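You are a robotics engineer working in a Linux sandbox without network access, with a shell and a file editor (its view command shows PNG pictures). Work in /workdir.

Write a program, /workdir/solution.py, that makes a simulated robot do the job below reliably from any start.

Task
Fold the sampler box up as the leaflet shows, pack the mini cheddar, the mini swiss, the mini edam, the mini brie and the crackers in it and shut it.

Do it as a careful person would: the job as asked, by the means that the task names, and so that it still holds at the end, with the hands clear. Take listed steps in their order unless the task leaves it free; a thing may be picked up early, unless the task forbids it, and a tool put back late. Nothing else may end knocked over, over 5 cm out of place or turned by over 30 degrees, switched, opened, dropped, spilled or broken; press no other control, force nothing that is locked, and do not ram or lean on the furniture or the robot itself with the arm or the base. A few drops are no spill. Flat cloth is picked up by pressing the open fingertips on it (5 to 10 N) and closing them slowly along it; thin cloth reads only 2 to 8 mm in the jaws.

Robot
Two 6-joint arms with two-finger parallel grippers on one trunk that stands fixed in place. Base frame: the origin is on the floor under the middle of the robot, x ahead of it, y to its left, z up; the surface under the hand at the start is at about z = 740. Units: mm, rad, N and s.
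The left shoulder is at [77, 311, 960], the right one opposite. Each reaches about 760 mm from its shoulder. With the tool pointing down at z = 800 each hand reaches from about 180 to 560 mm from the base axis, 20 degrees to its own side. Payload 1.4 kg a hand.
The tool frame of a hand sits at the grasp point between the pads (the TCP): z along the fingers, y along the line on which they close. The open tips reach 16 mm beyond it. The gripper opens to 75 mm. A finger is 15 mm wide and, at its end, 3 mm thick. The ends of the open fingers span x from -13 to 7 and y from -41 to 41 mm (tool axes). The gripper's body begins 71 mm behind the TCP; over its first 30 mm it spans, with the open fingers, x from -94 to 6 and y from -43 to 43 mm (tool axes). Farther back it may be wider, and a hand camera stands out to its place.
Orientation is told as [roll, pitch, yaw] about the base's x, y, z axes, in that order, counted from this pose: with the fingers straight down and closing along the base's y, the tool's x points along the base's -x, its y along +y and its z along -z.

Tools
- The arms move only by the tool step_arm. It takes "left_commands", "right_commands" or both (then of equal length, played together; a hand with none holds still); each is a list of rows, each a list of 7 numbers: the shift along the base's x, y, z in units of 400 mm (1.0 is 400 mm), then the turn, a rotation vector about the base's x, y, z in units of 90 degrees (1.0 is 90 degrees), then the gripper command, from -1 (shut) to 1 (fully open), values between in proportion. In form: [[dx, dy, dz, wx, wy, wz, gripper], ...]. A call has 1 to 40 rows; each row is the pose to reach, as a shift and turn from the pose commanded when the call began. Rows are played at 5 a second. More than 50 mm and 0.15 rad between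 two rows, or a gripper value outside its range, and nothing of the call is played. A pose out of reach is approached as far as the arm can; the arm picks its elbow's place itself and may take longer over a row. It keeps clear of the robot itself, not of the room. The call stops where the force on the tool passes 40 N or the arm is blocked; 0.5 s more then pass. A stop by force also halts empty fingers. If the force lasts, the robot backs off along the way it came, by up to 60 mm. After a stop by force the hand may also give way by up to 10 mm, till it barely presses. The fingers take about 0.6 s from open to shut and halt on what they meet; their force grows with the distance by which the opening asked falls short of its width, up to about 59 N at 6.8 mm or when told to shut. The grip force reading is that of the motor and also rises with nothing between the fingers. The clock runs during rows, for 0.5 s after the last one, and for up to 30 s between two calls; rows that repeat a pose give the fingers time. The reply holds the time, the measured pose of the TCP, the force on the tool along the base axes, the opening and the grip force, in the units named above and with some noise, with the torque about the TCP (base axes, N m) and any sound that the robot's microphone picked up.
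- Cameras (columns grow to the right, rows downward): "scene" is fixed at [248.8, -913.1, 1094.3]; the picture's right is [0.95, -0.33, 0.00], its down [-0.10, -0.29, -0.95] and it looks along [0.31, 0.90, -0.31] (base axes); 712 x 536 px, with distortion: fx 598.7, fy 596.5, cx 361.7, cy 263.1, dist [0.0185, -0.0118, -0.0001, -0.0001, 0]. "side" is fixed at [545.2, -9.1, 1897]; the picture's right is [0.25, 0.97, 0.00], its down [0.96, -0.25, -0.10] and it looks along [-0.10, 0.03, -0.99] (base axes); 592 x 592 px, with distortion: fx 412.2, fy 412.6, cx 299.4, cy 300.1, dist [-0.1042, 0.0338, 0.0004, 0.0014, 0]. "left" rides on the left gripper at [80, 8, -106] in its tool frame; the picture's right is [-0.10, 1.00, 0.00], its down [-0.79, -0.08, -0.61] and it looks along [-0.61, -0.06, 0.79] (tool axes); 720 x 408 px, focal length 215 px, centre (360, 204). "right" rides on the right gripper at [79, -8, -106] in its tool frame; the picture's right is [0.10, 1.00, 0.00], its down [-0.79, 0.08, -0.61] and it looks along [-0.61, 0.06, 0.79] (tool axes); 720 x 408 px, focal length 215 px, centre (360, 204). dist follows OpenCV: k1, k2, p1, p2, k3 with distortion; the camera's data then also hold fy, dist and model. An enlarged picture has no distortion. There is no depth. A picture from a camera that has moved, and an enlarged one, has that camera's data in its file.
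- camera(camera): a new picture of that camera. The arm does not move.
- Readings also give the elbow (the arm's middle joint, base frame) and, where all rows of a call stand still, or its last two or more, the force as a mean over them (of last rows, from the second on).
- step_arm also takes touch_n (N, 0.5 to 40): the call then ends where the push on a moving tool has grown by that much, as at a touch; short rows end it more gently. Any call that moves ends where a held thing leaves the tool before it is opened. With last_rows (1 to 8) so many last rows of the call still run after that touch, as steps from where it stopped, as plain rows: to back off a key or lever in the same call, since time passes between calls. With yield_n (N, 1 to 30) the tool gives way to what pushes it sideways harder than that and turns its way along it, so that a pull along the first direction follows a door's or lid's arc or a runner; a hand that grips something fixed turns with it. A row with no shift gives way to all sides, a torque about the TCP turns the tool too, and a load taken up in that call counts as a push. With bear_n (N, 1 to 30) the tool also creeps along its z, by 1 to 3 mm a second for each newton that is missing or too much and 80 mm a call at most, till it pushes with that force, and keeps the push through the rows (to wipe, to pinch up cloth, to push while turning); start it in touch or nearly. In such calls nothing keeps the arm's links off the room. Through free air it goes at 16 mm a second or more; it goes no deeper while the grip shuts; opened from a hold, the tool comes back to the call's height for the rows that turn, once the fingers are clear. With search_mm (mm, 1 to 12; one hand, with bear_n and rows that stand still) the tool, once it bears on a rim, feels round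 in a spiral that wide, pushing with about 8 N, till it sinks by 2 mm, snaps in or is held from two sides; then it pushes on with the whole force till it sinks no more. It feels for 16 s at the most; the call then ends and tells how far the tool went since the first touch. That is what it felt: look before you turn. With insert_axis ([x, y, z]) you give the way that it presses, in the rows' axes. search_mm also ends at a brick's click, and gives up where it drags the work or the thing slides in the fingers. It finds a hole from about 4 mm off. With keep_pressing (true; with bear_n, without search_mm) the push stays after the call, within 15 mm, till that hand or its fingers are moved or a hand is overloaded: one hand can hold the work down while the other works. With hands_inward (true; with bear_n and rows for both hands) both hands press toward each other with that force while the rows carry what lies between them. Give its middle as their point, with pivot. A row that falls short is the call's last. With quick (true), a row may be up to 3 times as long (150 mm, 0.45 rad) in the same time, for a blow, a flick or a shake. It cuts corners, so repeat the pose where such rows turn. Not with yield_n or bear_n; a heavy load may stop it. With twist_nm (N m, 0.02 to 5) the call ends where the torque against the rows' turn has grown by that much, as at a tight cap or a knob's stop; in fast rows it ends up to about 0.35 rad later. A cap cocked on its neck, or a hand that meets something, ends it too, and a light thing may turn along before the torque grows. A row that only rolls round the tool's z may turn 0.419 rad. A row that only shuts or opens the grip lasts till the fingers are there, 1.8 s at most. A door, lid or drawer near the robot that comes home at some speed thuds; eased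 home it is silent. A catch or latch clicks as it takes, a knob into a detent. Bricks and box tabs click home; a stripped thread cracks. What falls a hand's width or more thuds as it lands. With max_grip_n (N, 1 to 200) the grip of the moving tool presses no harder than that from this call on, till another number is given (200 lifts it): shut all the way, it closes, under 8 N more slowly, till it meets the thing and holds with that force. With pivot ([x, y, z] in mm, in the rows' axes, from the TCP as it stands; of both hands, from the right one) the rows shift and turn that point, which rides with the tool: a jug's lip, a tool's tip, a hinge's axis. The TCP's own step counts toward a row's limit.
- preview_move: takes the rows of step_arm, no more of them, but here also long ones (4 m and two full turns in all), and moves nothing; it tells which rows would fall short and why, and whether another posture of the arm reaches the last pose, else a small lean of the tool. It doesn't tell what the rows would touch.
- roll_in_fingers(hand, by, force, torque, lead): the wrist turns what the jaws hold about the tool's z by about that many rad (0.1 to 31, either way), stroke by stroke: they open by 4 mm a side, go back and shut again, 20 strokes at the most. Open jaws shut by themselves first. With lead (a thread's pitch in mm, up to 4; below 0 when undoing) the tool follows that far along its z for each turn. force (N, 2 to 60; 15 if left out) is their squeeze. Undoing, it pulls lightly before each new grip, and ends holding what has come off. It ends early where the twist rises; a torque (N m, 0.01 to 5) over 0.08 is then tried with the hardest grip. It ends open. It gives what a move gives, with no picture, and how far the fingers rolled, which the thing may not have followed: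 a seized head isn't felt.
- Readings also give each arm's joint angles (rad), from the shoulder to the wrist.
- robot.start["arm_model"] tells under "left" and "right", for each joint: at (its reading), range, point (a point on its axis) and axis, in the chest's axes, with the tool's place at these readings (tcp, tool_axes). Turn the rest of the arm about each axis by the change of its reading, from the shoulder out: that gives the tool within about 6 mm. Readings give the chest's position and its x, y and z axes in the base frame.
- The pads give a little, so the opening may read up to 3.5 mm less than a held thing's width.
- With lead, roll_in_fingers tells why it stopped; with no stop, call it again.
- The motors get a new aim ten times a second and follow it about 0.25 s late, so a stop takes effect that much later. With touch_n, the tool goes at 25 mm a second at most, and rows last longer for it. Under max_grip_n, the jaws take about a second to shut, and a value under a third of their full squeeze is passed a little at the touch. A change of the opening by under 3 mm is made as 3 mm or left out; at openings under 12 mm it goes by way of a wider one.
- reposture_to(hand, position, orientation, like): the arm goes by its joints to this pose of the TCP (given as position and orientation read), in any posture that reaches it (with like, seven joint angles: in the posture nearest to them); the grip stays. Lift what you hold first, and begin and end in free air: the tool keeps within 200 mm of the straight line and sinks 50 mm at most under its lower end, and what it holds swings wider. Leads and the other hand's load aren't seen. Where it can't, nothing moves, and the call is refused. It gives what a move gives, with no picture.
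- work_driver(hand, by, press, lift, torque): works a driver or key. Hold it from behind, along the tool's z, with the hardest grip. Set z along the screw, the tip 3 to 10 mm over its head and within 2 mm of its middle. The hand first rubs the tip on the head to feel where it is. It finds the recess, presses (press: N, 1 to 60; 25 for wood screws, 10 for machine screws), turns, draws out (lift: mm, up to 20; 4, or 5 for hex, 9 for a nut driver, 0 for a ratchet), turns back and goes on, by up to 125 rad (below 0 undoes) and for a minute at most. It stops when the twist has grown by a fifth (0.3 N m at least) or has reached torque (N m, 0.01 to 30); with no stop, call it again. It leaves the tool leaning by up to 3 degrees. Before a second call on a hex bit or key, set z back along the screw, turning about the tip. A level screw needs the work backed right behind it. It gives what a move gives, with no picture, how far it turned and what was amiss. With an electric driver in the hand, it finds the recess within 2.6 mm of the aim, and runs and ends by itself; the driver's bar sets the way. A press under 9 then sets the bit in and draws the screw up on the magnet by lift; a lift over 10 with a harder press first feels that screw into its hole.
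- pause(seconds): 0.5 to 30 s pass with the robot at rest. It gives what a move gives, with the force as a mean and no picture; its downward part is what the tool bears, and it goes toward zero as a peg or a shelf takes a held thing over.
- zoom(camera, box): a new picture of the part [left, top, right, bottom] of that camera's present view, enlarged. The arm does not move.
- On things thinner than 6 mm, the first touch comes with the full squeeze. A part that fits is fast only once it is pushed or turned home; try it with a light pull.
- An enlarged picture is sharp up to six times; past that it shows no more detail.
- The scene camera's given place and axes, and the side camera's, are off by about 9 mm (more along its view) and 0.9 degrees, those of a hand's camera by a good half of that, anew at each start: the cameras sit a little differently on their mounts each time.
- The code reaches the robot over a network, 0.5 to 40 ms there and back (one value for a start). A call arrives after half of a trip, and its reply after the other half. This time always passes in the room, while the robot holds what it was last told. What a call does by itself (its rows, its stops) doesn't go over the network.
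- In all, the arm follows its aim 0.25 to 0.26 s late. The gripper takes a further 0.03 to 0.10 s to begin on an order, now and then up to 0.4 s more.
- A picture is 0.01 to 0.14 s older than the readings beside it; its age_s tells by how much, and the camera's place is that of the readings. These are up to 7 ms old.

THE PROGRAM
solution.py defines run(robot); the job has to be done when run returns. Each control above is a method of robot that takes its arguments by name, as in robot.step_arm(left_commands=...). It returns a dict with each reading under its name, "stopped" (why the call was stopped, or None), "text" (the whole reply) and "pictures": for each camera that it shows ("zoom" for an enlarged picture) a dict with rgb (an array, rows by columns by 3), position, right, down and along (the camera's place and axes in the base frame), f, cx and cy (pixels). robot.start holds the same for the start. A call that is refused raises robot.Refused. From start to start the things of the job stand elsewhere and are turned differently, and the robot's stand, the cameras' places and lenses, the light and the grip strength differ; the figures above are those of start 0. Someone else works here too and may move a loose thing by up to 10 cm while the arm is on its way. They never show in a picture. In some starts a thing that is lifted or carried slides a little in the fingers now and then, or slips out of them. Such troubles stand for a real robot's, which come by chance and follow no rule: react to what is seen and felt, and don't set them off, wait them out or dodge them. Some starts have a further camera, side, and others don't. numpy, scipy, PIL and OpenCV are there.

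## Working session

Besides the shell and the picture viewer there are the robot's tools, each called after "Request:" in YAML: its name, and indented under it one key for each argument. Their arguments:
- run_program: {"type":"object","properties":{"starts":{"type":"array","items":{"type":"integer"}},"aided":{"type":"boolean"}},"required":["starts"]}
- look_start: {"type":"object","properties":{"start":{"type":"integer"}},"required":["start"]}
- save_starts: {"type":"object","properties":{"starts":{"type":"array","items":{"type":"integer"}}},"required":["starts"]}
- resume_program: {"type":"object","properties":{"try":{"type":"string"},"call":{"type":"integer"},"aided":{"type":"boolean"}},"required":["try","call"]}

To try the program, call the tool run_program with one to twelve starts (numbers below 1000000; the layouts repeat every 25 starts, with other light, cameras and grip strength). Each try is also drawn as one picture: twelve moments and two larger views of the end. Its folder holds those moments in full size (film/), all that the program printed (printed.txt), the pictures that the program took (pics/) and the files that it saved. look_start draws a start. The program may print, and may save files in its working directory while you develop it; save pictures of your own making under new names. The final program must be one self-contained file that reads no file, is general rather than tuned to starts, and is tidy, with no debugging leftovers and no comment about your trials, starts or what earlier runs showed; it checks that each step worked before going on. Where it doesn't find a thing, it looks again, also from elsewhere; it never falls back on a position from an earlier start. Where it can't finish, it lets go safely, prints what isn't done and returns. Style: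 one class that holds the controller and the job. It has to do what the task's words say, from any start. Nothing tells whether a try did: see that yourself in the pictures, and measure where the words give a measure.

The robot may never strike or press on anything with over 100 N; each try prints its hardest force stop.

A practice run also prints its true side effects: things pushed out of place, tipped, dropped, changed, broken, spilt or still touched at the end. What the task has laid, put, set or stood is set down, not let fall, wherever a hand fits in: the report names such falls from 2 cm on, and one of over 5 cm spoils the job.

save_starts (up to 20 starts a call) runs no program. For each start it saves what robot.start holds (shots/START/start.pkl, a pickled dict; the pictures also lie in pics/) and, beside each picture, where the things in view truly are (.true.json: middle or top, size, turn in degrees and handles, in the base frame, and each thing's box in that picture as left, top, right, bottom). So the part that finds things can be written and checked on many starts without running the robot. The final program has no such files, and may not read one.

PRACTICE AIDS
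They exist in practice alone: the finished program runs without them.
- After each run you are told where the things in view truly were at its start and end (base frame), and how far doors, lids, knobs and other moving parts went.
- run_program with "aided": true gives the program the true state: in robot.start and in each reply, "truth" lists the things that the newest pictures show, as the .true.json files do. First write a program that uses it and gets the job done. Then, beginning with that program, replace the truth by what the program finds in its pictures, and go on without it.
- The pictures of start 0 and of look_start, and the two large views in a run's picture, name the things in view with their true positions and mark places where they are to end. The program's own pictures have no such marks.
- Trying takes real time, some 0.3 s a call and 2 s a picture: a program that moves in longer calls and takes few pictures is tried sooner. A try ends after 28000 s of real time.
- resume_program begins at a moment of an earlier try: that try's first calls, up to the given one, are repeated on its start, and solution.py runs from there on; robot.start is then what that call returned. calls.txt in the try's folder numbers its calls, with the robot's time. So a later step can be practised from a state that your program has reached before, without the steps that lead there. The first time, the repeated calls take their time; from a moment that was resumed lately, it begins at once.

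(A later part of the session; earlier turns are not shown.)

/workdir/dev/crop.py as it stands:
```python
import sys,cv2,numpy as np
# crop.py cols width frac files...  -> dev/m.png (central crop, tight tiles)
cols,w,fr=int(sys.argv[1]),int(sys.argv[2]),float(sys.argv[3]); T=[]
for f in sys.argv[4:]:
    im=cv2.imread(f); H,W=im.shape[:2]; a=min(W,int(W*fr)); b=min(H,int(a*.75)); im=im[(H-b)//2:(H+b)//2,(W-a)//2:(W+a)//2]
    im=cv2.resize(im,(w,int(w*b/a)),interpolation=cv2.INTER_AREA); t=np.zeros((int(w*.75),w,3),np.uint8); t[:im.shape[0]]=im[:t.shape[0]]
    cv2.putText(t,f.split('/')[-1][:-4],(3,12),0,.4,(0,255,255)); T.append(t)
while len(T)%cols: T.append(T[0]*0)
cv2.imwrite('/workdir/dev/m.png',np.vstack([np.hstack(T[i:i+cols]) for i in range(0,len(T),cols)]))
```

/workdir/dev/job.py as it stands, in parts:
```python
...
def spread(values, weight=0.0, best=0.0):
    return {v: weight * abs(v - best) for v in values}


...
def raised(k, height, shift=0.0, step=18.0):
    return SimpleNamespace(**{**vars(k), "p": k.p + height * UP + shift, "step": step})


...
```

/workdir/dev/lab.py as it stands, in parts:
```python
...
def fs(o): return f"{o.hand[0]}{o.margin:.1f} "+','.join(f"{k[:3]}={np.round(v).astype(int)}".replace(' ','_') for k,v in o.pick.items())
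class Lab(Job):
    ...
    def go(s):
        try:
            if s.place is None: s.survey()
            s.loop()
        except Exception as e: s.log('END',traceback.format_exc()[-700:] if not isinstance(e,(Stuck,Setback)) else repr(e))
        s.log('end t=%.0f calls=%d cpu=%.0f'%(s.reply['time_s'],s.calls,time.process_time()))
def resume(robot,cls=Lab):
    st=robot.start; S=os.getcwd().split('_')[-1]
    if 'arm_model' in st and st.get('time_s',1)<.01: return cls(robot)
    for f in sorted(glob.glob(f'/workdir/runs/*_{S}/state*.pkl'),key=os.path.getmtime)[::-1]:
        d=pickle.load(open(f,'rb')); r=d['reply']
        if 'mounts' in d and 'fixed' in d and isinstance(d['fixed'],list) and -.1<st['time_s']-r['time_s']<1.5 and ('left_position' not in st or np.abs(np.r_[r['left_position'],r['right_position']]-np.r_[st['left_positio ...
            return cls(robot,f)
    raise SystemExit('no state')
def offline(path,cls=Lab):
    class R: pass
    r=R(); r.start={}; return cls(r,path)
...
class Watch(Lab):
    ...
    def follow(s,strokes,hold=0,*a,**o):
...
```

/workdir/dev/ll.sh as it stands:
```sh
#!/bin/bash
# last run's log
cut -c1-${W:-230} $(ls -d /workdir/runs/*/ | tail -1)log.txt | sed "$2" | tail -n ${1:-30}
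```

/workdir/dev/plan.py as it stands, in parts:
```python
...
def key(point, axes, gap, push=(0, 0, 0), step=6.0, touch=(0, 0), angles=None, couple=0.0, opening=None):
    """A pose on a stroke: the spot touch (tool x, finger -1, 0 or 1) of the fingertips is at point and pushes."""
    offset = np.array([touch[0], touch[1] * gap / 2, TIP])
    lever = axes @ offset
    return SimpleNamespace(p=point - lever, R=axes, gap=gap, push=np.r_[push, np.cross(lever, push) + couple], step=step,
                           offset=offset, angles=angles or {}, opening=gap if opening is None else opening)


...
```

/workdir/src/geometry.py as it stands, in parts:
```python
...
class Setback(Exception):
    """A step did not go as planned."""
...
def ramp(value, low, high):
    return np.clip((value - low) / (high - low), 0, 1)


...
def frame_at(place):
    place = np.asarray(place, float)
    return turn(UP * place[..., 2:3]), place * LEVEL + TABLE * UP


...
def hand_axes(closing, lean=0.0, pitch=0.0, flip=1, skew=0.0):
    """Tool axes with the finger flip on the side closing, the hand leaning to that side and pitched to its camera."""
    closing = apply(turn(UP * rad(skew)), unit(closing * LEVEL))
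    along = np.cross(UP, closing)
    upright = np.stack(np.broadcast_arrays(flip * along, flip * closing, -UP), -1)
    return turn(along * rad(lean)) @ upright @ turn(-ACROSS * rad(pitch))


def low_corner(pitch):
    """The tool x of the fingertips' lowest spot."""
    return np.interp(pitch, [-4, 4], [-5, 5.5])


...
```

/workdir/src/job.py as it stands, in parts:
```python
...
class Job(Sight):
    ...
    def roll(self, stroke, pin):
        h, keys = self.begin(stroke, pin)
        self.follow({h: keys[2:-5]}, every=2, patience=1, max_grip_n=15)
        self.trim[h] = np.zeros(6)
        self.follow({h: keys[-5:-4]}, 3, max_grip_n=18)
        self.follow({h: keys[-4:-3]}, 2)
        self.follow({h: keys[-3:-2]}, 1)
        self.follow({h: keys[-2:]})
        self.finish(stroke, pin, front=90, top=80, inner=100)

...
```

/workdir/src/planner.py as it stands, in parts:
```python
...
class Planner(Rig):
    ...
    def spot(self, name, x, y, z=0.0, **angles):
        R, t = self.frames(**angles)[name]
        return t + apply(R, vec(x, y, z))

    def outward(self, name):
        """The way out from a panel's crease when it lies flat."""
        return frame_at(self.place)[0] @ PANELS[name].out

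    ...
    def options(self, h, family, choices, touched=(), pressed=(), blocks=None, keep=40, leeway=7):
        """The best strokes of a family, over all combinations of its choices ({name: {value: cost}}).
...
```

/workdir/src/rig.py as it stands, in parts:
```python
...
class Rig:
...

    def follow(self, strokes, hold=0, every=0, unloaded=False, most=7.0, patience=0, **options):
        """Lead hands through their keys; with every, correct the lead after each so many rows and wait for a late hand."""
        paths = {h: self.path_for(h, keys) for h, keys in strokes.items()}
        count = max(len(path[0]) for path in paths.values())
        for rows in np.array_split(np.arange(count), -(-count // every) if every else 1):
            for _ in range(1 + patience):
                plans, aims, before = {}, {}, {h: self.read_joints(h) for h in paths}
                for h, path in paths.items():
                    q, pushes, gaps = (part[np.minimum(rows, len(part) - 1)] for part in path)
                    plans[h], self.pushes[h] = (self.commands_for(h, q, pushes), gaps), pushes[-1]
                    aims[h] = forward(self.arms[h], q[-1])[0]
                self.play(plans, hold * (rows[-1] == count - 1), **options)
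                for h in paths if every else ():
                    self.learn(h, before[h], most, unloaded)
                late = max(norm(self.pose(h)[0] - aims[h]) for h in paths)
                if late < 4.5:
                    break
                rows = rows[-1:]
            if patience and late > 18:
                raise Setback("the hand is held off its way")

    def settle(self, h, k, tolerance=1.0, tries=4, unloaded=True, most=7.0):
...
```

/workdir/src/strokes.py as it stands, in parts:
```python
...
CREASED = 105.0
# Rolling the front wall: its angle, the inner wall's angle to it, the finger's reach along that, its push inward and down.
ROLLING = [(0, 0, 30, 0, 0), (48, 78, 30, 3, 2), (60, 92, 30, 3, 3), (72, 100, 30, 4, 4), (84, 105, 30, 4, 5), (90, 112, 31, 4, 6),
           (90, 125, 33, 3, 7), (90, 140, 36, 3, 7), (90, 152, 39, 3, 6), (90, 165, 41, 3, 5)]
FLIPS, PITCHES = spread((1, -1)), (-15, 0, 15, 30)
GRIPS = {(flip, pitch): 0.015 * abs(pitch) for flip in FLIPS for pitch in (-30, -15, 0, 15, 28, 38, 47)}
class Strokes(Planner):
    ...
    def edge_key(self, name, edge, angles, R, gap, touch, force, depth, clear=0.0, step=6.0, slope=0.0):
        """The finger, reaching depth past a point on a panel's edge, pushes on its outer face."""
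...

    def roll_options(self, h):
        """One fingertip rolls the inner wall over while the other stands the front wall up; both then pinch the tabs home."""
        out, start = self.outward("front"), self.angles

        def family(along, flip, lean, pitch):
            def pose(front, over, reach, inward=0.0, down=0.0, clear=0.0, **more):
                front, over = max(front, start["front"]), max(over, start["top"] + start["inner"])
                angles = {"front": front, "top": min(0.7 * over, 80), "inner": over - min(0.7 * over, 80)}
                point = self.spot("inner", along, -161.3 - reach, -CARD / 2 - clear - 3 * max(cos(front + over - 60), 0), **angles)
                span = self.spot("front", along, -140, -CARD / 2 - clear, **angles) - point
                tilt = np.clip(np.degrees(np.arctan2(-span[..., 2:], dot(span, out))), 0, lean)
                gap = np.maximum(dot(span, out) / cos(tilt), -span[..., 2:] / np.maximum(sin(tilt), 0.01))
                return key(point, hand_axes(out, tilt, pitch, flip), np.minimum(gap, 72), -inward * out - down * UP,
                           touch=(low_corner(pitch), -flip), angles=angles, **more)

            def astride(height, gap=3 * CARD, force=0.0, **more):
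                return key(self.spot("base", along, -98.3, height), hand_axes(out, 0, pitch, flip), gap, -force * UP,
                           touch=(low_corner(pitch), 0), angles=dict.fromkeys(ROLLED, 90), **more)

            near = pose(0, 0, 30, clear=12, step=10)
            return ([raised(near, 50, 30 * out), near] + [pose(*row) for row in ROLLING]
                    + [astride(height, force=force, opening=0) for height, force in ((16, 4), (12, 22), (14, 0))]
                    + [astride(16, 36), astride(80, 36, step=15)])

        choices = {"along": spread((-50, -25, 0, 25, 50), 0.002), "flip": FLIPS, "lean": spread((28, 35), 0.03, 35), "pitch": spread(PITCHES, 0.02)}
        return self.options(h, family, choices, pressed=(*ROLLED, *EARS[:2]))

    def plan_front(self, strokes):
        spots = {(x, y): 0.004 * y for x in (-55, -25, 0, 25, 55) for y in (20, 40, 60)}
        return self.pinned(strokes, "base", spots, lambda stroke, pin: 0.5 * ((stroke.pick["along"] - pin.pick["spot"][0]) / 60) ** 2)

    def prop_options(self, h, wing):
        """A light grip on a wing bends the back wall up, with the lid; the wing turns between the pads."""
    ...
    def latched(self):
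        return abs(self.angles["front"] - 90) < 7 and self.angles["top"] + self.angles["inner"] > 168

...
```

```bash
cd /workdir; python - <<'E'
import re
p='src/strokes.py'; s=open(p).read()
a=s.index("# Rolling the front wall"); b=s.index("FLIPS, PITCHES")
s=s[:a]+'''# Rolling the inner wall: its angle to the front wall, the finger's reach along it, and the push inward and down.
ROLLING = [(0, 38, 5, 0), (80, 38, 3, 5), (95, 37, 2, 7), (110, 36, 2, 7), (125, 36, 2, 7), (140, 37, 3, 6), (152, 39, 3, 6), (165, 41, 3, 5)]
'''+s[b:]
a=s.index("    def roll_options"); b=s.index("    def plan_front")
s=s[:a]+'''    def roll_options(self, h):
        """One finger stands the front wall up; only then does the other roll the inner wall over the ears. Both pinch the tabs home."""
        out, start = self.outward("front"), self.angles

        def family(along, flip, lean, pitch):
            def stand(front, force=0.0, **more):
                return self.edge_key("front", vec(along, -154.7, 0), {"front": max(front, start["front"])}, hand_axes(out, lean, pitch, flip),
                                     75, (low_corner(pitch), flip), force, 10, **more)

            def roll(over, reach, inward, down):
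                over = max(over, start["top"] + start["inner"])
                angles = {"front": 90, "top": min(0.7 * over, 80), "inner": over - min(0.7 * over, 80)}
                point = self.spot("inner", along, -161.3 - reach, -CARD / 2 - 3 * max(cos(over + 30), 0), **angles)
                span = self.spot("front", along, -144, -CARD / 2, **angles) - point
                tilt = np.clip(np.degrees(np.arctan2(-span[..., 2:], dot(span, out))), 0, lean)
                return key(point, hand_axes(out, tilt, pitch, flip), dot(span, out) / cos(tilt), -inward * out - down * UP,
                           touch=(low_corner(pitch), -flip), angles=angles)

            def astride(height, gap=3 * CARD, force=0.0, **more):
                return key(self.spot("base", along, -98.3, height), hand_axes(out, 0, pitch, flip), gap, -force * UP,
                           touch=(low_corner(pitch), 0), angles=dict.fromkeys(ROLLED, 90), **more)

            near = stand(0, clear=12, step=10)
            return ([raised(near, 75), near] + [stand(front, 5 * ramp(front, 20, 80), step=8) for front in (0, 50, 70, 90)]
                    + [roll(*row) for row in ROLLING]
                    + [astride(height, force=force, opening=0) for height, force in ((16, 4), (12, 22), (14, 0))]
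                    + [astride(16, 36), astride(80, 36, step=15)])

        choices = {"along": spread((-22, 0, 22), 0.002), "flip": FLIPS, "lean": spread((28, 35), 0.03, 35), "pitch": spread(PITCHES, 0.02)}
        return self.options(h, family, choices, pressed=(*ROLLED, *EARS[:2]))

'''+s[b:]
open(p,'w').write(s)
p='src/rig.py'; s=open(p).read()
s=s.replace("most=7.0, patience=0, **options):","most=7.0, patience=0, slack=14.0, **options):").replace("""                if late < 4.5:
                    break
                rows = rows[-1:]
            if patience and late > 18:
                raise Setback("the hand is held off its way")
""","""                if patience and late > slack:
                    raise Setback("the hand is held off its way")
                if late < 4.5:
                    break
                rows = rows[-1:]
""")
open(p,'w').write(s)
p='src/job.py'; s=open(p).read()
s=s.replace("self.follow({h: keys[2:-5]}, every=2, patience=1, max_grip_n=15)","self.follow({h: keys[2:-5]}, every=2, most=5, patience=1, slack=10, max_grip_n=15)")
open(p,'w').write(s)
E
cat > solution.py <<'E'
import sys
sys.path.insert(0,'/workdir/dev')
from lab import *
def run(robot):
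    c=resume(robot,Watch); c.watch=('roll',); c.around=lambda s:s.spot('base',0,-100,40); c.names=ROLLED+SIDES+EARS[:2]; n=c.calls; c.chunk=1
    c.stop_after=lambda s:s.latched() or s.calls>n+100
    c.go()
E
cat > dev/f4.py <<'E'
import sys; sys.path.insert(0,'/workdir/dev')
from lab import *
c=offline('/workdir/runs/082_start22/state1209.pkl'); c.angles.update(front=28,top=52,inner=11); c.place[1]=105
p=c.plan_front(c.roll_options); print(p.score,[fs(o) for o in p.strokes])
A,o=frame_at(c.place)
for k in p.strokes[0].keys: print((k.tip-o)@A, 'gap',np.round(k.gap,1),'z',np.round(k.R[:,2]@A,2).tolist(),k.push[:3]@A,k.offset)
E
python dev/f4.py
```

```text
4.164444444444444 ['l2.5 alo=0,fli=1,lea=35,pit=0', 'r3.6 spo=[25_60],hea=168,pit=30']
[   0.  -153.3   85. ] gap 75 z [-0.0, 0.57, -0.82] [0. 0. 0.] [ 0.2 37.5 15. ]
[   0.  -153.3   10. ] gap 75 z [-0.0, 0.57, -0.82] [0. 0. 0.] [ 0.2 37.5 15. ]
[   0.  -143.5   16.9] gap 75 z [-0.0, 0.57, -0.82] [0. 0. 0.] [ 0.2 37.5 15. ]
[  -0.  -131.1   33. ] gap 75 z [-0.0, 0.57, -0.82] [-0.   1.9  1.6] [ 0.2 37.5 15. ]
[   0.  -117.8   41.5] gap 75 z [-0.0, 0.57, -0.82] [-0.   3.9  1.4] [ 0.2 37.5 15. ]
[   0.  -103.1   44.6] gap 75 z [-0.0, 0.57, -0.82] [-0.  5.  0.] [ 0.2 37.5 15. ]
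[  0.  -63.8  77.9] gap 47.9 z [-0.0, 0.57, -0.82] [-0.  5.  0.] [  0.2 -24.   15. ]
[ -0.  -59.   66.4] gap 49.5 z [-0.0, 0.45, -0.89] [ 0.  3. -5.] [  0.2 -24.8  15. ]
[ -0.  -58.6  55.5] gap 46.0 z [0.0, 0.25, -0.97] [ 0.  2. -7.] [  0.2 -23.   15. ]
[  0.  -60.8  45.2] gap 42.3 z [-0.0, 0.03, -1.0] [ 0.  2. -7.] [  0.2 -21.1  15. ]
[  0.  -64.8  36.3] gap 38.3 z [0.0, 0.0, -1.0] [ 0.  2. -7.] [  0.2 -19.2  15. ]
[  0.  -70.2  28.4] gap 32.9 z [0.0, 0.0, -1.0] [ 0.  3. -6.] [  0.2 -16.5  15. ]
[ -0.  -75.5  22. ] gap 27.6 z [0.0, 0.0, -1.0] [ 0.  3. -6.] [  0.2 -13.8  15. ]
[  0.  -83.   16.5] gap 20.1 z [0.0, 0.0, -1.0] [ 0.  3. -5.] [  0.2 -10.   15. ]
[  0.  -98.3  17.5] gap 9.0 z [0.0, 0.0, -1.0] [ 0.  0. -4.] [ 0.2  0.  15. ]
[  0.  -98.3  13.5] gap 9.0 z [0.0, 0.0, -1.0] [  0.   0. -22.] [ 0.2  0.  15. ]
[  0.  -98.3  15.5] gap 9.0 z [0.0, 0.0, -1.0] [0. 0. 0.] [ 0.2  0.  15. ]
[  0.  -98.3  17.5] gap 36 z [0.0, 0.0, -1.0] [0. 0. 0.] [ 0.2  0.  15. ]
[  0.  -98.3  81.5] gap 36 z [0.0, 0.0, -1.0] [0. 0. 0.] [ 0.2  0.  15. ]
```

Request:
resume_program:
  try: "082_start22"
  call: 1209
  aided: true

```text
start 22: the program ran to its end; ended at 952 s after 132 calls; force stops 0; side effects: none; picture: runs/083_start22/film.png
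truly, at the start (base frame, mm): sampler box middle [417.0, -21.0, 741.0], turned 174.0 degrees; mini cheddar middle [511.0, 260.0, 751.0], turned 85.0 degrees; sampler box inside top [417.0, -23.0, 743.0], turned 174.0 degrees; mini swiss middle [404.0, -555.0, 751.0], turned -16.0 degrees; mini edam middle [383.0, 271.0, 751.0], turned -17.0 degrees; mini brie middle [673.0, 206.0, 751.0], turned -32.0 degrees; crackers middle [508.0, -542.0, 751.0], turned 56.0 degrees; sampler box right front ear middle [307.0, 118.0, 741.0], turned to -0.0 degrees (shut 90.0, open 0.0); sampler box right side middle [294.0, -9.0, 741.0], turned to 0.0 degrees (shut 90.0, open 0.0); sampler box front wall middle [430.0, 107.0, 741.0], turned to -0.0 degrees (shut 90.0, open 0.0); sampler box wall top middle [432.0, 136.0, 741.0], turned to -0.0 degrees (shut 90.0, open 0.0); sampler box inner wall middle [435.0, 166.0, 741.0], turned to 0.0 degrees (shut 90.0, open 0.0); sampler box lid flap middle [380.0, -389.0, 741.0], turned to 0.0 degrees (shut 90.0, open 0.0); sampler box right back ear middle [282.0, -136.0, 741.0], turned to 0.0 degrees (shut 90.0, open 0.0); sampler box left front ear middle [552.0, 94.0, 741.0], turned to -0.0 degrees (shut 90.0, open 0.0); sampler box left side middle [539.0, -33.0, 741.0], turned to 0.0 degrees (shut 90.0, open 0.0)
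truly, at the end (base frame, mm): sampler box middle [431.0, 106.0, 742.0], turned -179.0 degrees; mini cheddar middle [530.0, 455.0, 751.0], turned 108.0 degrees; sampler box inside top [431.0, 104.0, 743.0], turned -179.0 degrees; mini swiss middle [404.0, -555.0, 751.0], turned -16.0 degrees; mini edam middle [411.0, 414.0, 751.0], turned -73.0 degrees; mini brie middle [673.0, 206.0, 751.0], turned -32.0 degrees; crackers middle [508.0, -542.0, 751.0], turned 56.0 degrees; sampler box inner wall middle [430.0, 233.0, 810.0], turned to 15.7 degrees (shut 90.0, open 0.0); sampler box wall top middle [430.0, 244.0, 783.0], turned to 51.9 degrees (shut 90.0, open 0.0); sampler box right front ear middle [360.0, 204.0, 771.0], turned to 87.7 degrees (shut 90.0, open 0.0); sampler box lid flap middle [435.0, -264.0, 741.0], turned to -0.0 degrees (shut 90.0, open 0.0); sampler box front wall middle [430.0, 226.0, 761.0], turned to 45.5 degrees (shut 90.0, open 0.0); sampler box right lid wing middle [321.0, -150.0, 742.0], turned to 0.0 degrees (shut 90.0, open 0.0); sampler box left front ear middle [498.0, 206.0, 769.0], turned to 87.0 degrees (shut 90.0, open 0.0); sampler box right side middle [331.0, 105.0, 768.0], turned to 83.0 degrees (shut 90.0, open 0.0); sampler box lid middle [434.0, -146.0, 741.0], turned to 0.0 degrees (shut 90.0, open 0.0)
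truly, parts that move: sampler box right front ear turns from 90 (shut) to 0 (open) degrees: -0 at the start, -0 to 95.8 on the way, 87.7 at the end; sampler box right side turns from 90 (shut) to 0 (open) degrees: 0 at the start, 0 to 83 on the way, 83 at the end; sampler box front wall turns from 90 (shut) to 0 (open) degrees: -0 at the start, -0 to 90.5 on the way, 45.5 at the end; sampler box wall top turns from 90 (shut) to 0 (open) degrees: -0 at the start, -0 to 100.6 on the way, 51.9 at the end; sampler box inner wall turns from 90 (shut) to 0 (open) degrees: 0 at the start, 0 to 36.3 on the way, 15.7 at the end; sampler box lid flap turns from 90 (shut) to 0 (open) degrees: 0 at the start, 0 to 0 on the way, -0 at the end; sampler box right back ear turns from 90 (shut) to 0 (open) degrees: 0 at the start, 0 to 86.5 on the way, 86.4 at the end; sampler box left front ear turns from 90 (shut) to 0 (open) degrees: -0 at the start, -0 to 90.1 on the way, 87 at the end
Setback: the hand is held off its way
Setback: the hand is held off its way
```

```bash
cd /workdir; dev/ll.sh 40 's/s+=8[34] //'; cd runs/083_start22; ls w*; python ../../dev/crop.py 3 520 0.8 $(ls w*scene.png | head -9)
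```

```text
   -> (428,105,181) off [-1. -9.  0.] front=28 top=52 inner=11 fe+=88 be+=87 s-=84 fe-=87 be-=97 
@1209 t=874 roll the front wall 4.2 l2.5 alo=0,fli=1,lea=35,pit=0 | r3.6 spo=[25_60],hea=168,pit=30
     1242 want front=28 | inner=11 top=52 front=28 fe-=87 fe+=88 s-=88 box [0. 1. 0.] miss [-3.4 -0.5  1.6] F [ 0.9 -0.6 -0.8] gap 75.0/0
     1248 want front=50 | inner=11 top=52 front=51 fe+=88 fe-=87 s-=88 box [0. 1. 0.] miss [-0.4  1.6  0.3] F [-4.4 -0.9 -2. ] gap 75.0/0
     1252 want front=70 | inner=11 top=52 front=72 fe+=88 fe-=88 s-=88 box [0. 1. 0.] miss [ 0.7  2.1 -0.4] F [-1.9 -2.8 -2.6] gap 75.0/0
     1256 want front=90 | inner=11 top=51 front=90 fe+=96 fe-=90 s-=88 box [0. 1. 0.] miss [ 0.4  0.9 -0.8] F [-2.6 -4.4 -3. ] gap 75.0/0
     1260 want front=90 top=44 inner=19 | inner=12 top=50 front=80 fe+=88 fe-=89 s-=88 box [0. 1. 0.] miss [-0.1 -0.2 -1.5] F [ 1.8 -1.9 -0.5] gap 62.7/7
     1264 want front=90 top=56 inner=24 | inner=23 top=66 front=65 fe+=88 fe-=87 s-=88 box [0. 1. 0.] miss [ -0.3 -11.7  -2. ] F [-2.5 -3.7  4.8] gap 58.3/11
   SETBACK 1264 Setback('the hand is held off its way') ['attempt', 'attempt', 'roll', 'follow', 'follow']
   -> (428,104,181) off [-0. -1.  0.] front=43 top=52 inner=16 fe+=88 be+=87 s-=84 fe-=87 be-=97 
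@1278 t=914 roll the front wall 4.0 l2.5 alo=0,fli=1,lea=35,pit=0 | r3.6 spo=[25_60],hea=168,pit=30
     1307 want front=43 | inner=16 top=52 front=43 fe+=88 fe-=87 s-=88 box [0. 0. 0.] miss [-1.7  0.1  1.2] F [-3.1 -0.6 -1.2] gap 75.0/0
     1311 want front=50 | inner=16 top=52 front=53 fe+=88 fe-=87 s-=88 box [0. 0. 0.] miss [-0.8  1.7  1.4] F [-0.7 -2.  -1.6] gap 75.0/0
     1315 want front=70 | inner=16 top=52 front=76 fe+=88 fe-=88 s-=88 box [0. 0. 0.] miss [-0.3  4.   0.5] F [-3.8 -2.8 -1.3] gap 75.0/0
     1319 want front=90 | inner=16 top=51 front=90 fe+=96 fe-=90 s-=88 box [0. 0. 0.] miss [ 0.1  0.5 -0.9] F [-2.7 -6.  -1.1] gap 75.0/0
     1323 want front=90 top=47 inner=20 | inner=18 top=54 front=80 fe+=88 fe-=89 s-=88 box [0. 0. 0.] miss [-0.9 -1.2  1.4] F [ 1.4 -2.8  1.1] gap 62.9/10
     1327 want front=90 top=56 inner=24 | inner=25 top=73 front=67 fe+=88 fe-=87 s-=88 box [0. 0. 0.] miss [ -0.7 -10.5  -3.1] F [ 0.8 -3.8  3.4] gap 58.1/11
   SETBACK 1327 Setback('the hand is held off its way') ['attempt', 'attempt', 'roll', 'follow', 'follow']
end t=952 calls=1341 cpu=2
w1241_scene.png
w1247_scene.png
w1251_scene.png
w1255_scene.png
w1259_scene.png
w1263_scene.png
w1306_scene.png
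w1310_scene.png
w1314_scene.png
w1318_scene.png
w1322_scene.png
w1326_scene.png
```

View /workdir/dev/m.png

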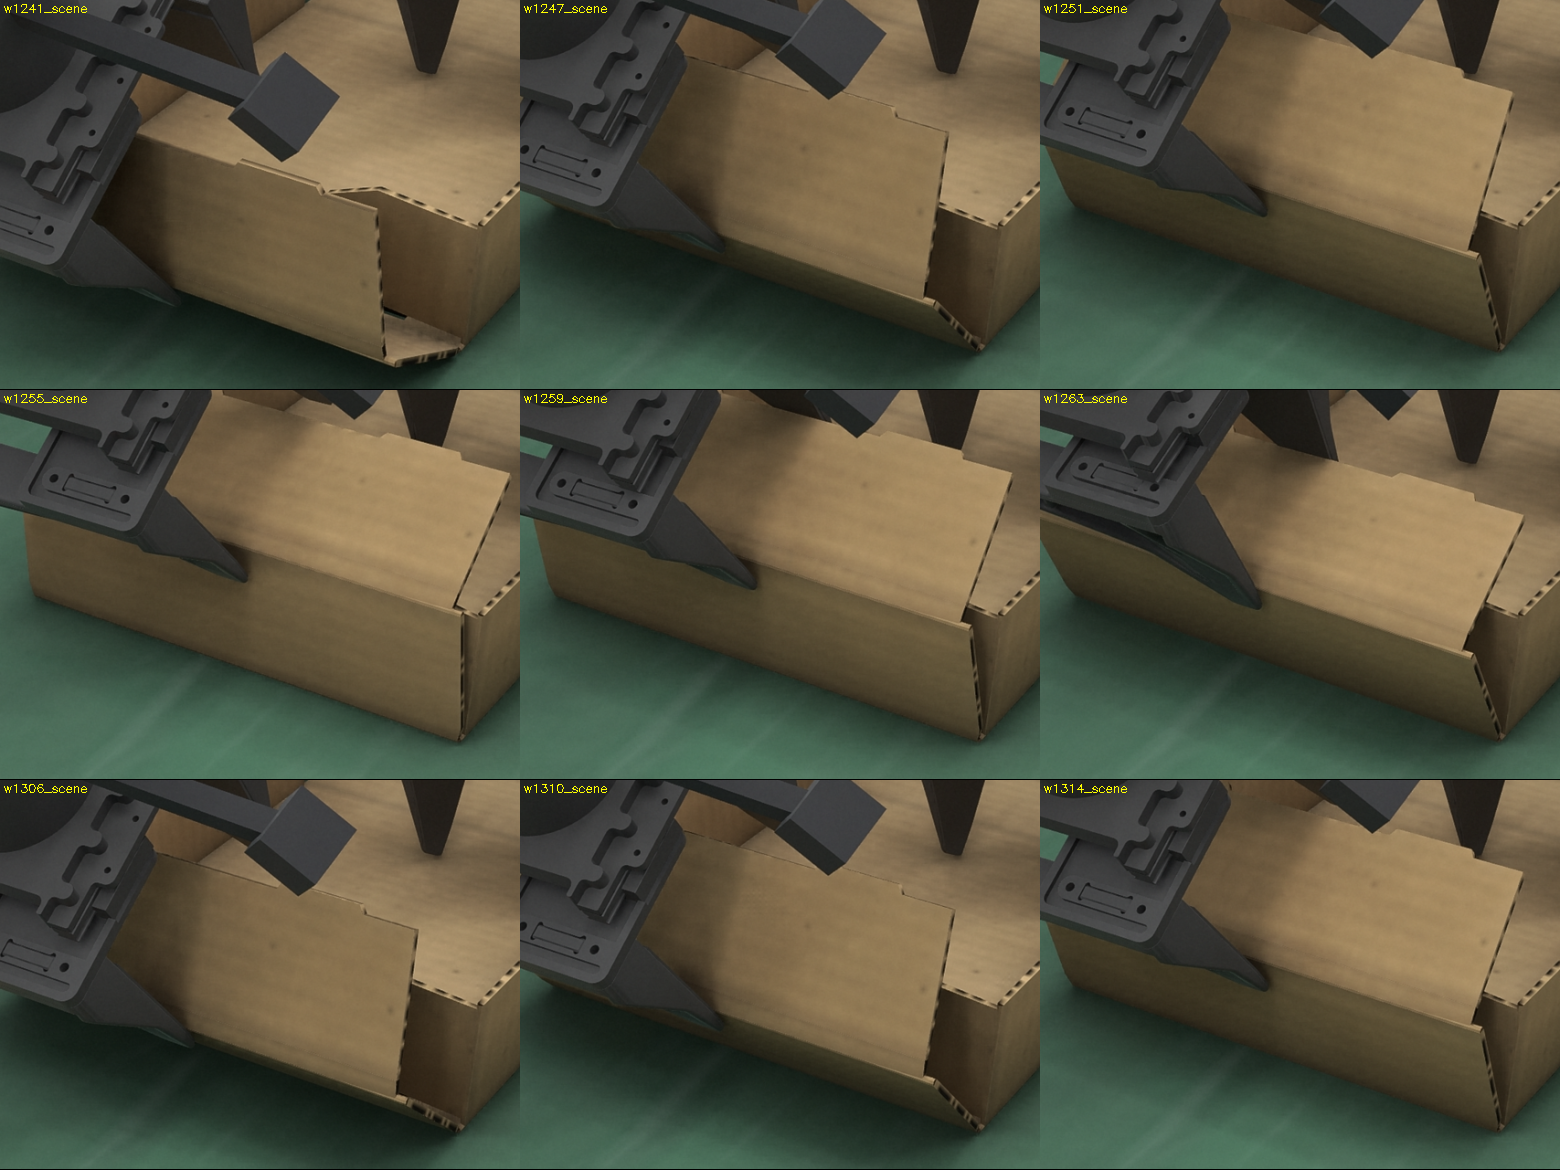

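```bash
cd /workdir; python - <<'E'
p='src/strokes.py'; s=open(p).read()
a=s.index("# Rolling the inner wall"); b=s.index("FLIPS, PITCHES")
s=s[:a]+'''# Rolling the front wall: its angle, the inner wall's angle to it, the finger's reach along that, the push inward and down.
ROLLING = [(0, 0, 30, 0, 0), (48, 76, 30, 3, 2), (60, 82, 30, 3, 2), (72, 80, 30, 4, 1), (82, 75, 31, 5, 1), (90, 72, 33, 6, 1),
           (90, 85, 35, 4, 4), (90, 100, 36, 2, 7), (90, 112, 36, 2, 7), (90, 125, 36, 2, 7), (90, 140, 37, 3, 6), (90, 152, 39, 3, 6),
           (90, 165, 41, 3, 5)]
'''+s[b:]
a=s.index("    def roll_options"); b=s.index("    def plan_front")
s=s[:a]+'''    def roll_options(self, h):
        """One fingertip leads the inner wall, and rolls it over the ears once the other has stood the front wall up; both pinch it home."""
        out, start = self.outward("front"), self.angles

        def family(along, flip, lean, pitch):
            def pose(front, over, reach, inward=0.0, down=0.0, clear=0.0, **more):
                front, over = max(front, start["front"]), max(over, start["top"] + start["inner"])
                angles = {"front": front, "top": min(0.7 * over, 80), "inner": over - min(0.7 * over, 80)}
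                point = self.spot("inner", along, -161.3 - reach, -CARD / 2 - clear - 3 * max(cos(front + over - 60), 0), **angles)
                span = self.spot("front", along, -143, -CARD / 2 - clear, **angles) - point
                tilt = np.clip(np.degrees(np.arctan2(-span[..., 2:], dot(span, out))), 0, lean)
                gap = np.maximum(dot(span, out) / cos(tilt), -span[..., 2:] / np.maximum(sin(tilt), 0.01))
                return key(point, hand_axes(out, tilt, pitch, flip), np.minimum(gap, 72), -inward * out - down * UP,
                           touch=(low_corner(pitch), -flip), angles=angles, **more)

            def astride(height, gap=3 * CARD, force=0.0, **more):
                return key(self.spot("base", along, -98.3, height), hand_axes(out, 0, pitch, flip), gap, -force * UP,
                           touch=(low_corner(pitch), 0), angles=dict.fromkeys(ROLLED, 90), **more)

            near = pose(0, 0, 30, clear=12, step=10)
            return ([raised(near, 50, 30 * out), near] + [pose(*row) for row in ROLLING]
                    + [astride(height, force=force, opening=0) for height, force in ((16, 4), (12, 22), (14, 0))]
                    + [astride(16, 36), astride(80, 36, step=15)])

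        choices = {"along": spread((-50, -25, 0, 25, 50), 0.002), "flip": FLIPS, "lean": spread((35, 40, 45), 0.05, 45), "pitch": spread(PITCHES, 0.02)}
        return self.options(h, family, choices, pressed=(*ROLLED, *EARS[:2]))

'''+s[b:]
open(p,'w').write(s)
E
python dev/f4.py
```

```text
4.20125 ['l2.5 alo=25,fli=1,lea=45,pit=0', 'r3.6 spo=[25_60],hea=168,pit=30']
[  25.  -196.1  113. ] gap 72.0 z [0.0, 0.71, -0.71] [0. 0. 0.] [  0.2 -36.   15. ]
[  25.  -166.1   63. ] gap 72.0 z [0.0, 0.71, -0.71] [0. 0. 0.] [  0.2 -36.   15. ]
[  25.  -154.1   62.8] gap 61.0 z [0.0, 0.71, -0.71] [0. 0. 0.] [  0.2 -30.5  15. ]
[  25.  -121.4   73.9] gap 60.3 z [0.0, 0.71, -0.71] [ 0.  3. -2.] [  0.2 -30.1  15. ]
[  25.  -102.7   73.3] gap 51.9 z [0.0, 0.71, -0.71] [ 0.  3. -2.] [  0.2 -26.   15. ]
[ 25.  -88.2  72.6] gap 45.5 z [0.0, 0.71, -0.71] [ 0.  4. -1.] [  0.2 -22.8  15. ]
[ 25.  -76.4  72.3] gap 44.2 z [0.0, 0.68, -0.73] [-0.  5. -1.] [  0.2 -22.1  15. ]
[ 25.  -65.6  70.4] gap 46.5 z [-0.0, 0.59, -0.81] [ 0.  6. -1.] [  0.2 -23.3  15. ]
[ 25.  -61.2  62.5] gap 46.3 z [0.0, 0.42, -0.91] [ 0.  4. -4.] [  0.2 -23.1  15. ]
[ 25.  -59.7  52.1] gap 44.4 z [-0.0, 0.21, -0.98] [ 0.  2. -7.] [  0.2 -22.2  15. ]
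[ 25.  -61.2  43.8] gap 41.9 z [-0.0, 0.02, -1.0] [ 0.  2. -7.] [  0.2 -21.   15. ]
[ 25.  -64.8  36.3] gap 38.3 z [0.0, 0.0, -1.0] [ 0.  2. -7.] [  0.2 -19.2  15. ]
[ 25.  -70.2  28.4] gap 32.9 z [0.0, 0.0, -1.0] [ 0.  3. -6.] [  0.2 -16.5  15. ]
[ 25.  -75.5  22. ] gap 27.6 z [0.0, 0.0, -1.0] [ 0.  3. -6.] [  0.2 -13.8  15. ]
[ 25.  -83.   16.5] gap 20.1 z [0.0, 0.0, -1.0] [ 0.  3. -5.] [  0.2 -10.   15. ]
[ 25.  -98.3  17.5] gap 9.0 z [0.0, 0.0, -1.0] [ 0.  0. -4.] [ 0.2  0.  15. ]
[ 25.  -98.3  13.5] gap 9.0 z [0.0, 0.0, -1.0] [  0.   0. -22.] [ 0.2  0.  15. ]
[ 25.  -98.3  15.5] gap 9.0 z [0.0, 0.0, -1.0] [0. 0. 0.] [ 0.2  0.  15. ]
[ 25.  -98.3  17.5] gap 36 z [0.0, 0.0, -1.0] [0. 0. 0.] [ 0.2  0.  15. ]
[ 25.  -98.3  81.5] gap 36 z [0.0, 0.0, -1.0] [0. 0. 0.] [ 0.2  0.  15. ]
```

Request:
resume_program:
  try: "082_start22"
  call: 1209
  aided: true

```text
start 22: the program ran to its end; ended at 932 s after 121 calls; force stops 0; side effects: none; picture: runs/084_start22/film.png
truly, at the start (base frame, mm): sampler box middle [417.0, -21.0, 741.0], turned 174.0 degrees; mini cheddar middle [511.0, 260.0, 751.0], turned 85.0 degrees; sampler box inside top [417.0, -23.0, 743.0], turned 174.0 degrees; mini swiss middle [404.0, -555.0, 751.0], turned -16.0 degrees; mini edam middle [383.0, 271.0, 751.0], turned -17.0 degrees; mini brie middle [673.0, 206.0, 751.0], turned -32.0 degrees; crackers middle [508.0, -542.0, 751.0], turned 56.0 degrees; sampler box right front ear middle [307.0, 118.0, 741.0], turned to -0.0 degrees (shut 90.0, open 0.0); sampler box right side middle [294.0, -9.0, 741.0], turned to 0.0 degrees (shut 90.0, open 0.0); sampler box front wall middle [430.0, 107.0, 741.0], turned to -0.0 degrees (shut 90.0, open 0.0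); sampler box wall top middle [432.0, 136.0, 741.0], turned to -0.0 degrees (shut 90.0, open 0.0); sampler box inner wall middle [435.0, 166.0, 741.0], turned to 0.0 degrees (shut 90.0, open 0.0); sampler box lid flap middle [380.0, -389.0, 741.0], turned to 0.0 degrees (shut 90.0, open 0.0); sampler box right back ear middle [282.0, -136.0, 741.0], turned to 0.0 degrees (shut 90.0, open 0.0); sampler box left front ear middle [552.0, 94.0, 741.0], turned to -0.0 degrees (shut 90.0, open 0.0); sampler box left side middle [539.0, -33.0, 741.0], turned to 0.0 degrees (shut 90.0, open 0.0)
truly, at the end (base frame, mm): sampler box middle [431.0, 106.0, 741.0], turned -179.0 degrees; mini cheddar middle [530.0, 455.0, 751.0], turned 108.0 degrees; sampler box inside top [431.0, 104.0, 743.0], turned -179.0 degrees; mini swiss middle [404.0, -555.0, 751.0], turned -16.0 degrees; mini edam middle [411.0, 414.0, 751.0], turned -73.0 degrees; mini brie middle [673.0, 206.0, 751.0], turned -32.0 degrees; crackers middle [508.0, -542.0, 751.0], turned 56.0 degrees; sampler box wall top middle [429.0, 241.0, 785.0], turned to 55.3 degrees (shut 90.0, open 0.0); sampler box inner wall middle [430.0, 220.0, 806.0], turned to 34.1 degrees (shut 90.0, open 0.0); sampler box right front ear middle [360.0, 204.0, 770.0], turned to 87.7 degrees (shut 90.0, open 0.0); sampler box lid flap middle [436.0, -264.0, 741.0], turned to -0.0 degrees (shut 90.0, open 0.0); sampler box front wall middle [430.0, 225.0, 762.0], turned to 49.8 degrees (shut 90.0, open 0.0); sampler box right lid wing middle [321.0, -151.0, 742.0], turned to 0.0 degrees (shut 90.0, open 0.0); sampler box left front ear middle [498.0, 206.0, 769.0], turned to 87.0 degrees (shut 90.0, open 0.0); sampler box right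 side middle [332.0, 104.0, 768.0], turned to 85.2 degrees (shut 90.0, open 0.0); sampler box lid middle [434.0, -146.0, 741.0], turned to 0.0 degrees (shut 90.0, open 0.0)
truly, parts that move: sampler box right front ear turns from 90 (shut) to 0 (open) degrees: -0 at the start, -0 to 97.9 on the way, 87.7 at the end; sampler box right side turns from 90 (shut) to 0 (open) degrees: 0 at the start, 0 to 90.2 on the way, 85.2 at the end; sampler box front wall turns from 90 (shut) to 0 (open) degrees: -0 at the start, -0 to 90.5 on the way, 49.8 at the end; sampler box wall top turns from 90 (shut) to 0 (open) degrees: -0 at the start, -0 to 97.9 on the way, 55.3 at the end; sampler box inner wall turns from 90 (shut) to 0 (open) degrees: 0 at the start, 0 to 62.6 on the way, 34.1 at the end; sampler box lid flap turns from 90 (shut) to 0 (open) degrees: 0 at the start, 0 to 0 on the way, -0 at the end; sampler box right back ear turns from 90 (shut) to 0 (open) degrees: 0 at the start, 0 to 86.4 on the way, 86.4 at the end; sampler box left front ear turns from 90 (shut) to 0 (open) degrees: -0 at the start, -0 to 90.8 on the way, 87 at the end
```

```bash
cd /workdir; dev/ll.sh 40 's/s-=88 //'
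```

```text
   -> (428,105,181) off [-1. -9.  0.] front=28 top=52 inner=11 s+=83 fe+=88 be+=87 s-=84 fe-=87 be-=97 
@1209 t=874 roll the front wall 4.1 l2.3 alo=25,fli=1,lea=45,pit=0 | r3.6 spo=[25_60],hea=168,pit=30
     1232 want front=28 top=44 inner=19 | inner=11 top=52 front=28 fe+=88 s+=83 fe-=87 box [-1.  1.  0.] miss [ 1.2  1.1 -1.9] F [-3.1 -1.1 -0.2] gap 60.6/0
     1240 want front=48 top=53 inner=23 | top=54 inner=15 front=54 fe+=88 s+=83 fe-=87 box [-1.  1.  0.] miss [ 0.6  0.8 -2.3] F [-1.5 -2.2 -1.2] gap 60.6/0
     1246 want front=60 top=57 inner=25 | top=60 inner=17 front=64 fe+=88 s+=83 fe-=87 box [-1.  1.  0.] miss [ 0.1 -0.1 -0. ] F [-1.7 -2.1  0. ] gap 53.0/0
     1254 want front=72 top=56 inner=24 | top=67 inner=19 front=65 fe+=88 s+=83 fe-=87 box [0. 1. 0.] miss [-1.3 -0.9  2.2] F [-0.7 -2.7  1.5] gap 47.1/1
     1258 want front=82 top=52 inner=22 | top=58 inner=18 front=81 fe+=88 s+=83 fe-=89 box [0. 1. 0.] miss [-0.1 -0.3  0.4] F [-1.6 -4.8  0.8] gap 44.3/2
     1262 want front=90 top=50 inner=22 | top=54 inner=17 front=90 fe+=97 s+=83 fe-=90 box [0. 1. 0.] miss [-0.6  1.3  0.5] F [-3.  -4.8 -0.3] gap 47.5/1
     1266 want front=90 top=59 inner=26 | top=67 inner=23 front=90 fe+=98 s+=85 fe-=90 box [0. 1. 0.] miss [-0.5  1.8 -2.5] F [ 1.  -2.   0.4] gap 47.1/0
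     1272 want front=90 top=70 inner=30 | top=78 inner=27 front=90 fe+=96 s+=88 fe-=90 s-=89 box [0. 1. 0.] miss [-0.5 -0.8 -2.3] F [ 1.4 -0.4  1.7] gap 44.3/0
     1278 want front=90 top=78 inner=34 | inner=29 top=92 front=88 fe+=91 s+=89 fe-=90 s-=89 box [0. 1. 0.] miss [-0.5 -0.7 -5.4] F [-2.2  0.5  0.6] gap 41.4/1
     1282 want front=90 top=80 inner=45 | top=93 inner=30 front=89 fe+=91 s+=90 fe-=90 s-=90 box [0. 1. 0.] miss [-1.1  0.4  2. ] F [-0.8 -0.6  3.8] gap 38.8/1
     1288 want front=90 top=80 inner=60 | top=98 inner=38 front=90 fe+=91 s+=90 fe-=90 s-=90 box [0. 1. 0.] miss [-0.5  0.9  4.1] F [ 1.7 -1.2  7.4] gap 31.4/2
     1296 want front=90 top=80 inner=72 | inner=53 front=90 top=98 fe+=90 s+=90 fe-=90 s-=90 box [0. 1. 0.] miss [-1.1  0.8  2.8] F [-0.2 -0.4  7.6] gap 27.2/3 [1290 STOP row 2 (left hand): the held thing left the tool; the comman
     1302 want front=90 top=80 inner=85 | inner=61 front=90 top=97 fe+=90 s+=90 fe-=90 s-=90 box [0. 1. 0.] miss [-1.   2.1  6.2] F [-0.3 -0.6 11.4] gap 22.0/12
     1306 want front=90 top=90 inner=90 | inner=62 front=90 top=97 fe+=90 s+=90 fe-=90 s-=90 box [0. 1. 0.] miss [-1.4  6.9  4.9] F [-0.1  1.1 11.8] gap 21.5/14
     1310 want front=90 top=90 inner=90 | inner=62 front=89 top=97 fe+=90 s+=90 fe-=90 s-=90 box [0. 1. 0.] miss [1.1 5.9 8.4] F [ 0.3  1.  30.6] gap 21.3/15
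     1314 want front=90 top=90 inner=90 | inner=63 front=89 top=97 fe+=90 s+=90 fe-=90 s-=90 box [0. 1. 0.] miss [-1.7  6.7  6.4] F [-0.7  1.4 10.1] gap 21.1/15
     1318 want front=90 top=90 inner=90 | inner=55 front=89 top=96 fe+=90 fe-=90 s+=90 s-=90 box [0. 1. 0.] miss [-1.4  6.2  3.2] F [-1.   1.8  3.8] gap 36.3/1
     1322 want front=90 top=90 inner=90 | inner=35 top=57 front=53 fe+=88 s+=85 fe-=87 s-=89 box [0. 1. 0.] miss [-1.9 -1.5 -4. ] F [ 0.4  0.5 -0.5] gap 36.1/0
end t=932 calls=1330 cpu=2
```

```bash
cd /workdir
python - <<'E'
p='src/strokes.py'; s=open(p).read()
a=s.index("           (90, 85, 35, 4, 4)"); b=s.index("FLIPS, PITCHES")
s=s[:a]+'''           (90, 85, 35, 4, 3), (90, 100, 37, 2, 5), (90, 112, 38, 2, 6), (90, 125, 39, 2, 5), (90, 138, 39, 3, 3), (90, 150, 36, 3, 0),
           (90, 162, 32, 3, -2), (90, 172, 30, 3, -3)]
'''+s[b:]
s=s.replace("((16, 4), (12, 22), (14, 0))]\n                    + [astride(16, 36), astride(80, 36, step=15)])","((26, 0), (20, 22), (22, 0))]\n                    + [astride(24, 36), astride(80, 36, step=15)])")
open(p,'w').write(s)
p='src/job.py'; s=open(p).read()
s=s.replace("slack=10, max_grip_n=15)","slack=10, max_grip_n=30)").replace("self.follow({h: keys[-5:-4]}, 3, max_grip_n=18)","self.follow({h: keys[-5:-4]}, 3)\n        self.follow({h: keys[-5:-4]}, 3, max_grip_n=15)")
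open(p,'w').write(s)
E
python dev/f4.py | tail -12
```

```text
[  0.  -58.7  51.9] gap 45.3 z [0.0, 0.2, -0.98] [ 0.  2. -5.] [  0.2 -22.7  15. ]
[ -0.  -59.3  43.1] gap 43.8 z [0.0, 0.0, -1.0] [ 0.  2. -6.] [  0.2 -21.9  15. ]
[ -0.  -62.3  34.6] gap 40.8 z [0.0, 0.0, -1.0] [ 0.  2. -5.] [  0.2 -20.4  15. ]
[  0.  -67.9  27.8] gap 35.2 z [0.0, 0.0, -1.0] [ 0.  3. -3.] [  0.2 -17.6  15. ]
[  0.  -75.8  25.3] gap 27.3 z [0.0, 0.0, -1.0] [0. 3. 0.] [  0.2 -13.6  15. ]
[  0.  -83.8  25.8] gap 19.3 z [0.0, 0.0, -1.0] [0. 3. 2.] [ 0.2 -9.7 15. ]
[  0.  -89.4  26.2] gap 13.7 z [0.0, 0.0, -1.0] [0. 3. 3.] [ 0.2 -6.8 15. ]
[  0.  -98.3  27.5] gap 9.0 z [0.0, 0.0, -1.0] [0. 0. 0.] [ 0.2  0.  15. ]
[  0.  -98.3  21.5] gap 9.0 z [0.0, 0.0, -1.0] [  0.   0. -22.] [ 0.2  0.  15. ]
[  0.  -98.3  23.5] gap 9.0 z [0.0, 0.0, -1.0] [0. 0. 0.] [ 0.2  0.  15. ]
[  0.  -98.3  25.5] gap 36 z [0.0, 0.0, -1.0] [0. 0. 0.] [ 0.2  0.  15. ]
[  0.  -98.3  81.5] gap 36 z [0.0, 0.0, -1.0] [0. 0. 0.] [ 0.2  0.  15. ]
```

Request:
resume_program:
  try: "082_start22"
  call: 1209
  aided: true

```text
start 22: the program ran to its end; ended at 936 s after 133 calls; force stops 0; side effects: none; picture: runs/085_start22/film.png
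truly, at the start (base frame, mm): sampler box middle [417.0, -21.0, 741.0], turned 174.0 degrees; mini cheddar middle [511.0, 260.0, 751.0], turned 85.0 degrees; sampler box inside top [417.0, -23.0, 743.0], turned 174.0 degrees; mini swiss middle [404.0, -555.0, 751.0], turned -16.0 degrees; mini edam middle [383.0, 271.0, 751.0], turned -17.0 degrees; mini brie middle [673.0, 206.0, 751.0], turned -32.0 degrees; crackers middle [508.0, -542.0, 751.0], turned 56.0 degrees; sampler box right front ear middle [307.0, 118.0, 741.0], turned to -0.0 degrees (shut 90.0, open 0.0); sampler box right side middle [294.0, -9.0, 741.0], turned to 0.0 degrees (shut 90.0, open 0.0); sampler box front wall middle [430.0, 107.0, 741.0], turned to -0.0 degrees (shut 90.0, open 0.0); sampler box wall top middle [432.0, 136.0, 741.0], turned to -0.0 degrees (shut 90.0, open 0.0); sampler box inner wall middle [435.0, 166.0, 741.0], turned to 0.0 degrees (shut 90.0, open 0.0); sampler box lid flap middle [380.0, -389.0, 741.0], turned to 0.0 degrees (shut 90.0, open 0.0); sampler box right back ear middle [282.0, -136.0, 741.0], turned to 0.0 degrees (shut 90.0, open 0.0); sampler box left front ear middle [552.0, 94.0, 741.0], turned to -0.0 degrees (shut 90.0, open 0.0); sampler box left side middle [539.0, -33.0, 741.0], turned to 0.0 degrees (shut 90.0, open 0.0)
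truly, at the end (base frame, mm): sampler box middle [432.0, 107.0, 741.0], turned -179.0 degrees; mini cheddar middle [530.0, 455.0, 751.0], turned 108.0 degrees; sampler box inside top [432.0, 105.0, 743.0], turned -179.0 degrees; mini swiss middle [404.0, -555.0, 751.0], turned -16.0 degrees; mini edam middle [411.0, 414.0, 751.0], turned -73.0 degrees; mini brie middle [673.0, 206.0, 751.0], turned -32.0 degrees; crackers middle [508.0, -542.0, 751.0], turned 56.0 degrees; sampler box wall top middle [430.0, 240.0, 787.0], turned to 56.0 degrees (shut 90.0, open 0.0); sampler box inner wall middle [430.0, 217.0, 804.0], turned to 39.4 degrees (shut 90.0, open 0.0); sampler box right front ear middle [361.0, 205.0, 770.0], turned to 87.7 degrees (shut 90.0, open 0.0); sampler box lid flap middle [437.0, -263.0, 741.0], turned to -0.0 degrees (shut 90.0, open 0.0); sampler box front wall middle [430.0, 225.0, 763.0], turned to 51.9 degrees (shut 90.0, open 0.0); sampler box right lid wing middle [322.0, -150.0, 742.0], turned to 0.0 degrees (shut 90.0, open 0.0); sampler box left front ear middle [498.0, 207.0, 769.0], turned to 87.0 degrees (shut 90.0, open 0.0); sampler box right side middle [333.0, 105.0, 768.0], turned to 85.2 degrees (shut 90.0, open 0.0); sampler box lid middle [435.0, -145.0, 742.0], turned to -0.0 degrees (shut 90.0, open 0.0)
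truly, parts that move: sampler box right front ear turns from 90 (shut) to 0 (open) degrees: -0 at the start, -0 to 98 on the way, 87.7 at the end; sampler box right side turns from 90 (shut) to 0 (open) degrees: 0 at the start, 0 to 90.2 on the way, 85.2 at the end; sampler box front wall turns from 90 (shut) to 0 (open) degrees: -0 at the start, -0 to 90.5 on the way, 51.9 at the end; sampler box wall top turns from 90 (shut) to 0 (open) degrees: -0 at the start, -0 to 98 on the way, 56 at the end; sampler box inner wall turns from 90 (shut) to 0 (open) degrees: 0 at the start, 0 to 70.8 on the way, 39.4 at the end; sampler box lid flap turns from 90 (shut) to 0 (open) degrees: 0 at the start, 0 to 0 on the way, -0 at the end; sampler box right back ear turns from 90 (shut) to 0 (open) degrees: 0 at the start, 0 to 86.4 on the way, 86.4 at the end; sampler box left front ear turns from 90 (shut) to 0 (open) degrees: -0 at the start, -0 to 91.1 on the way, 87 at the end
```

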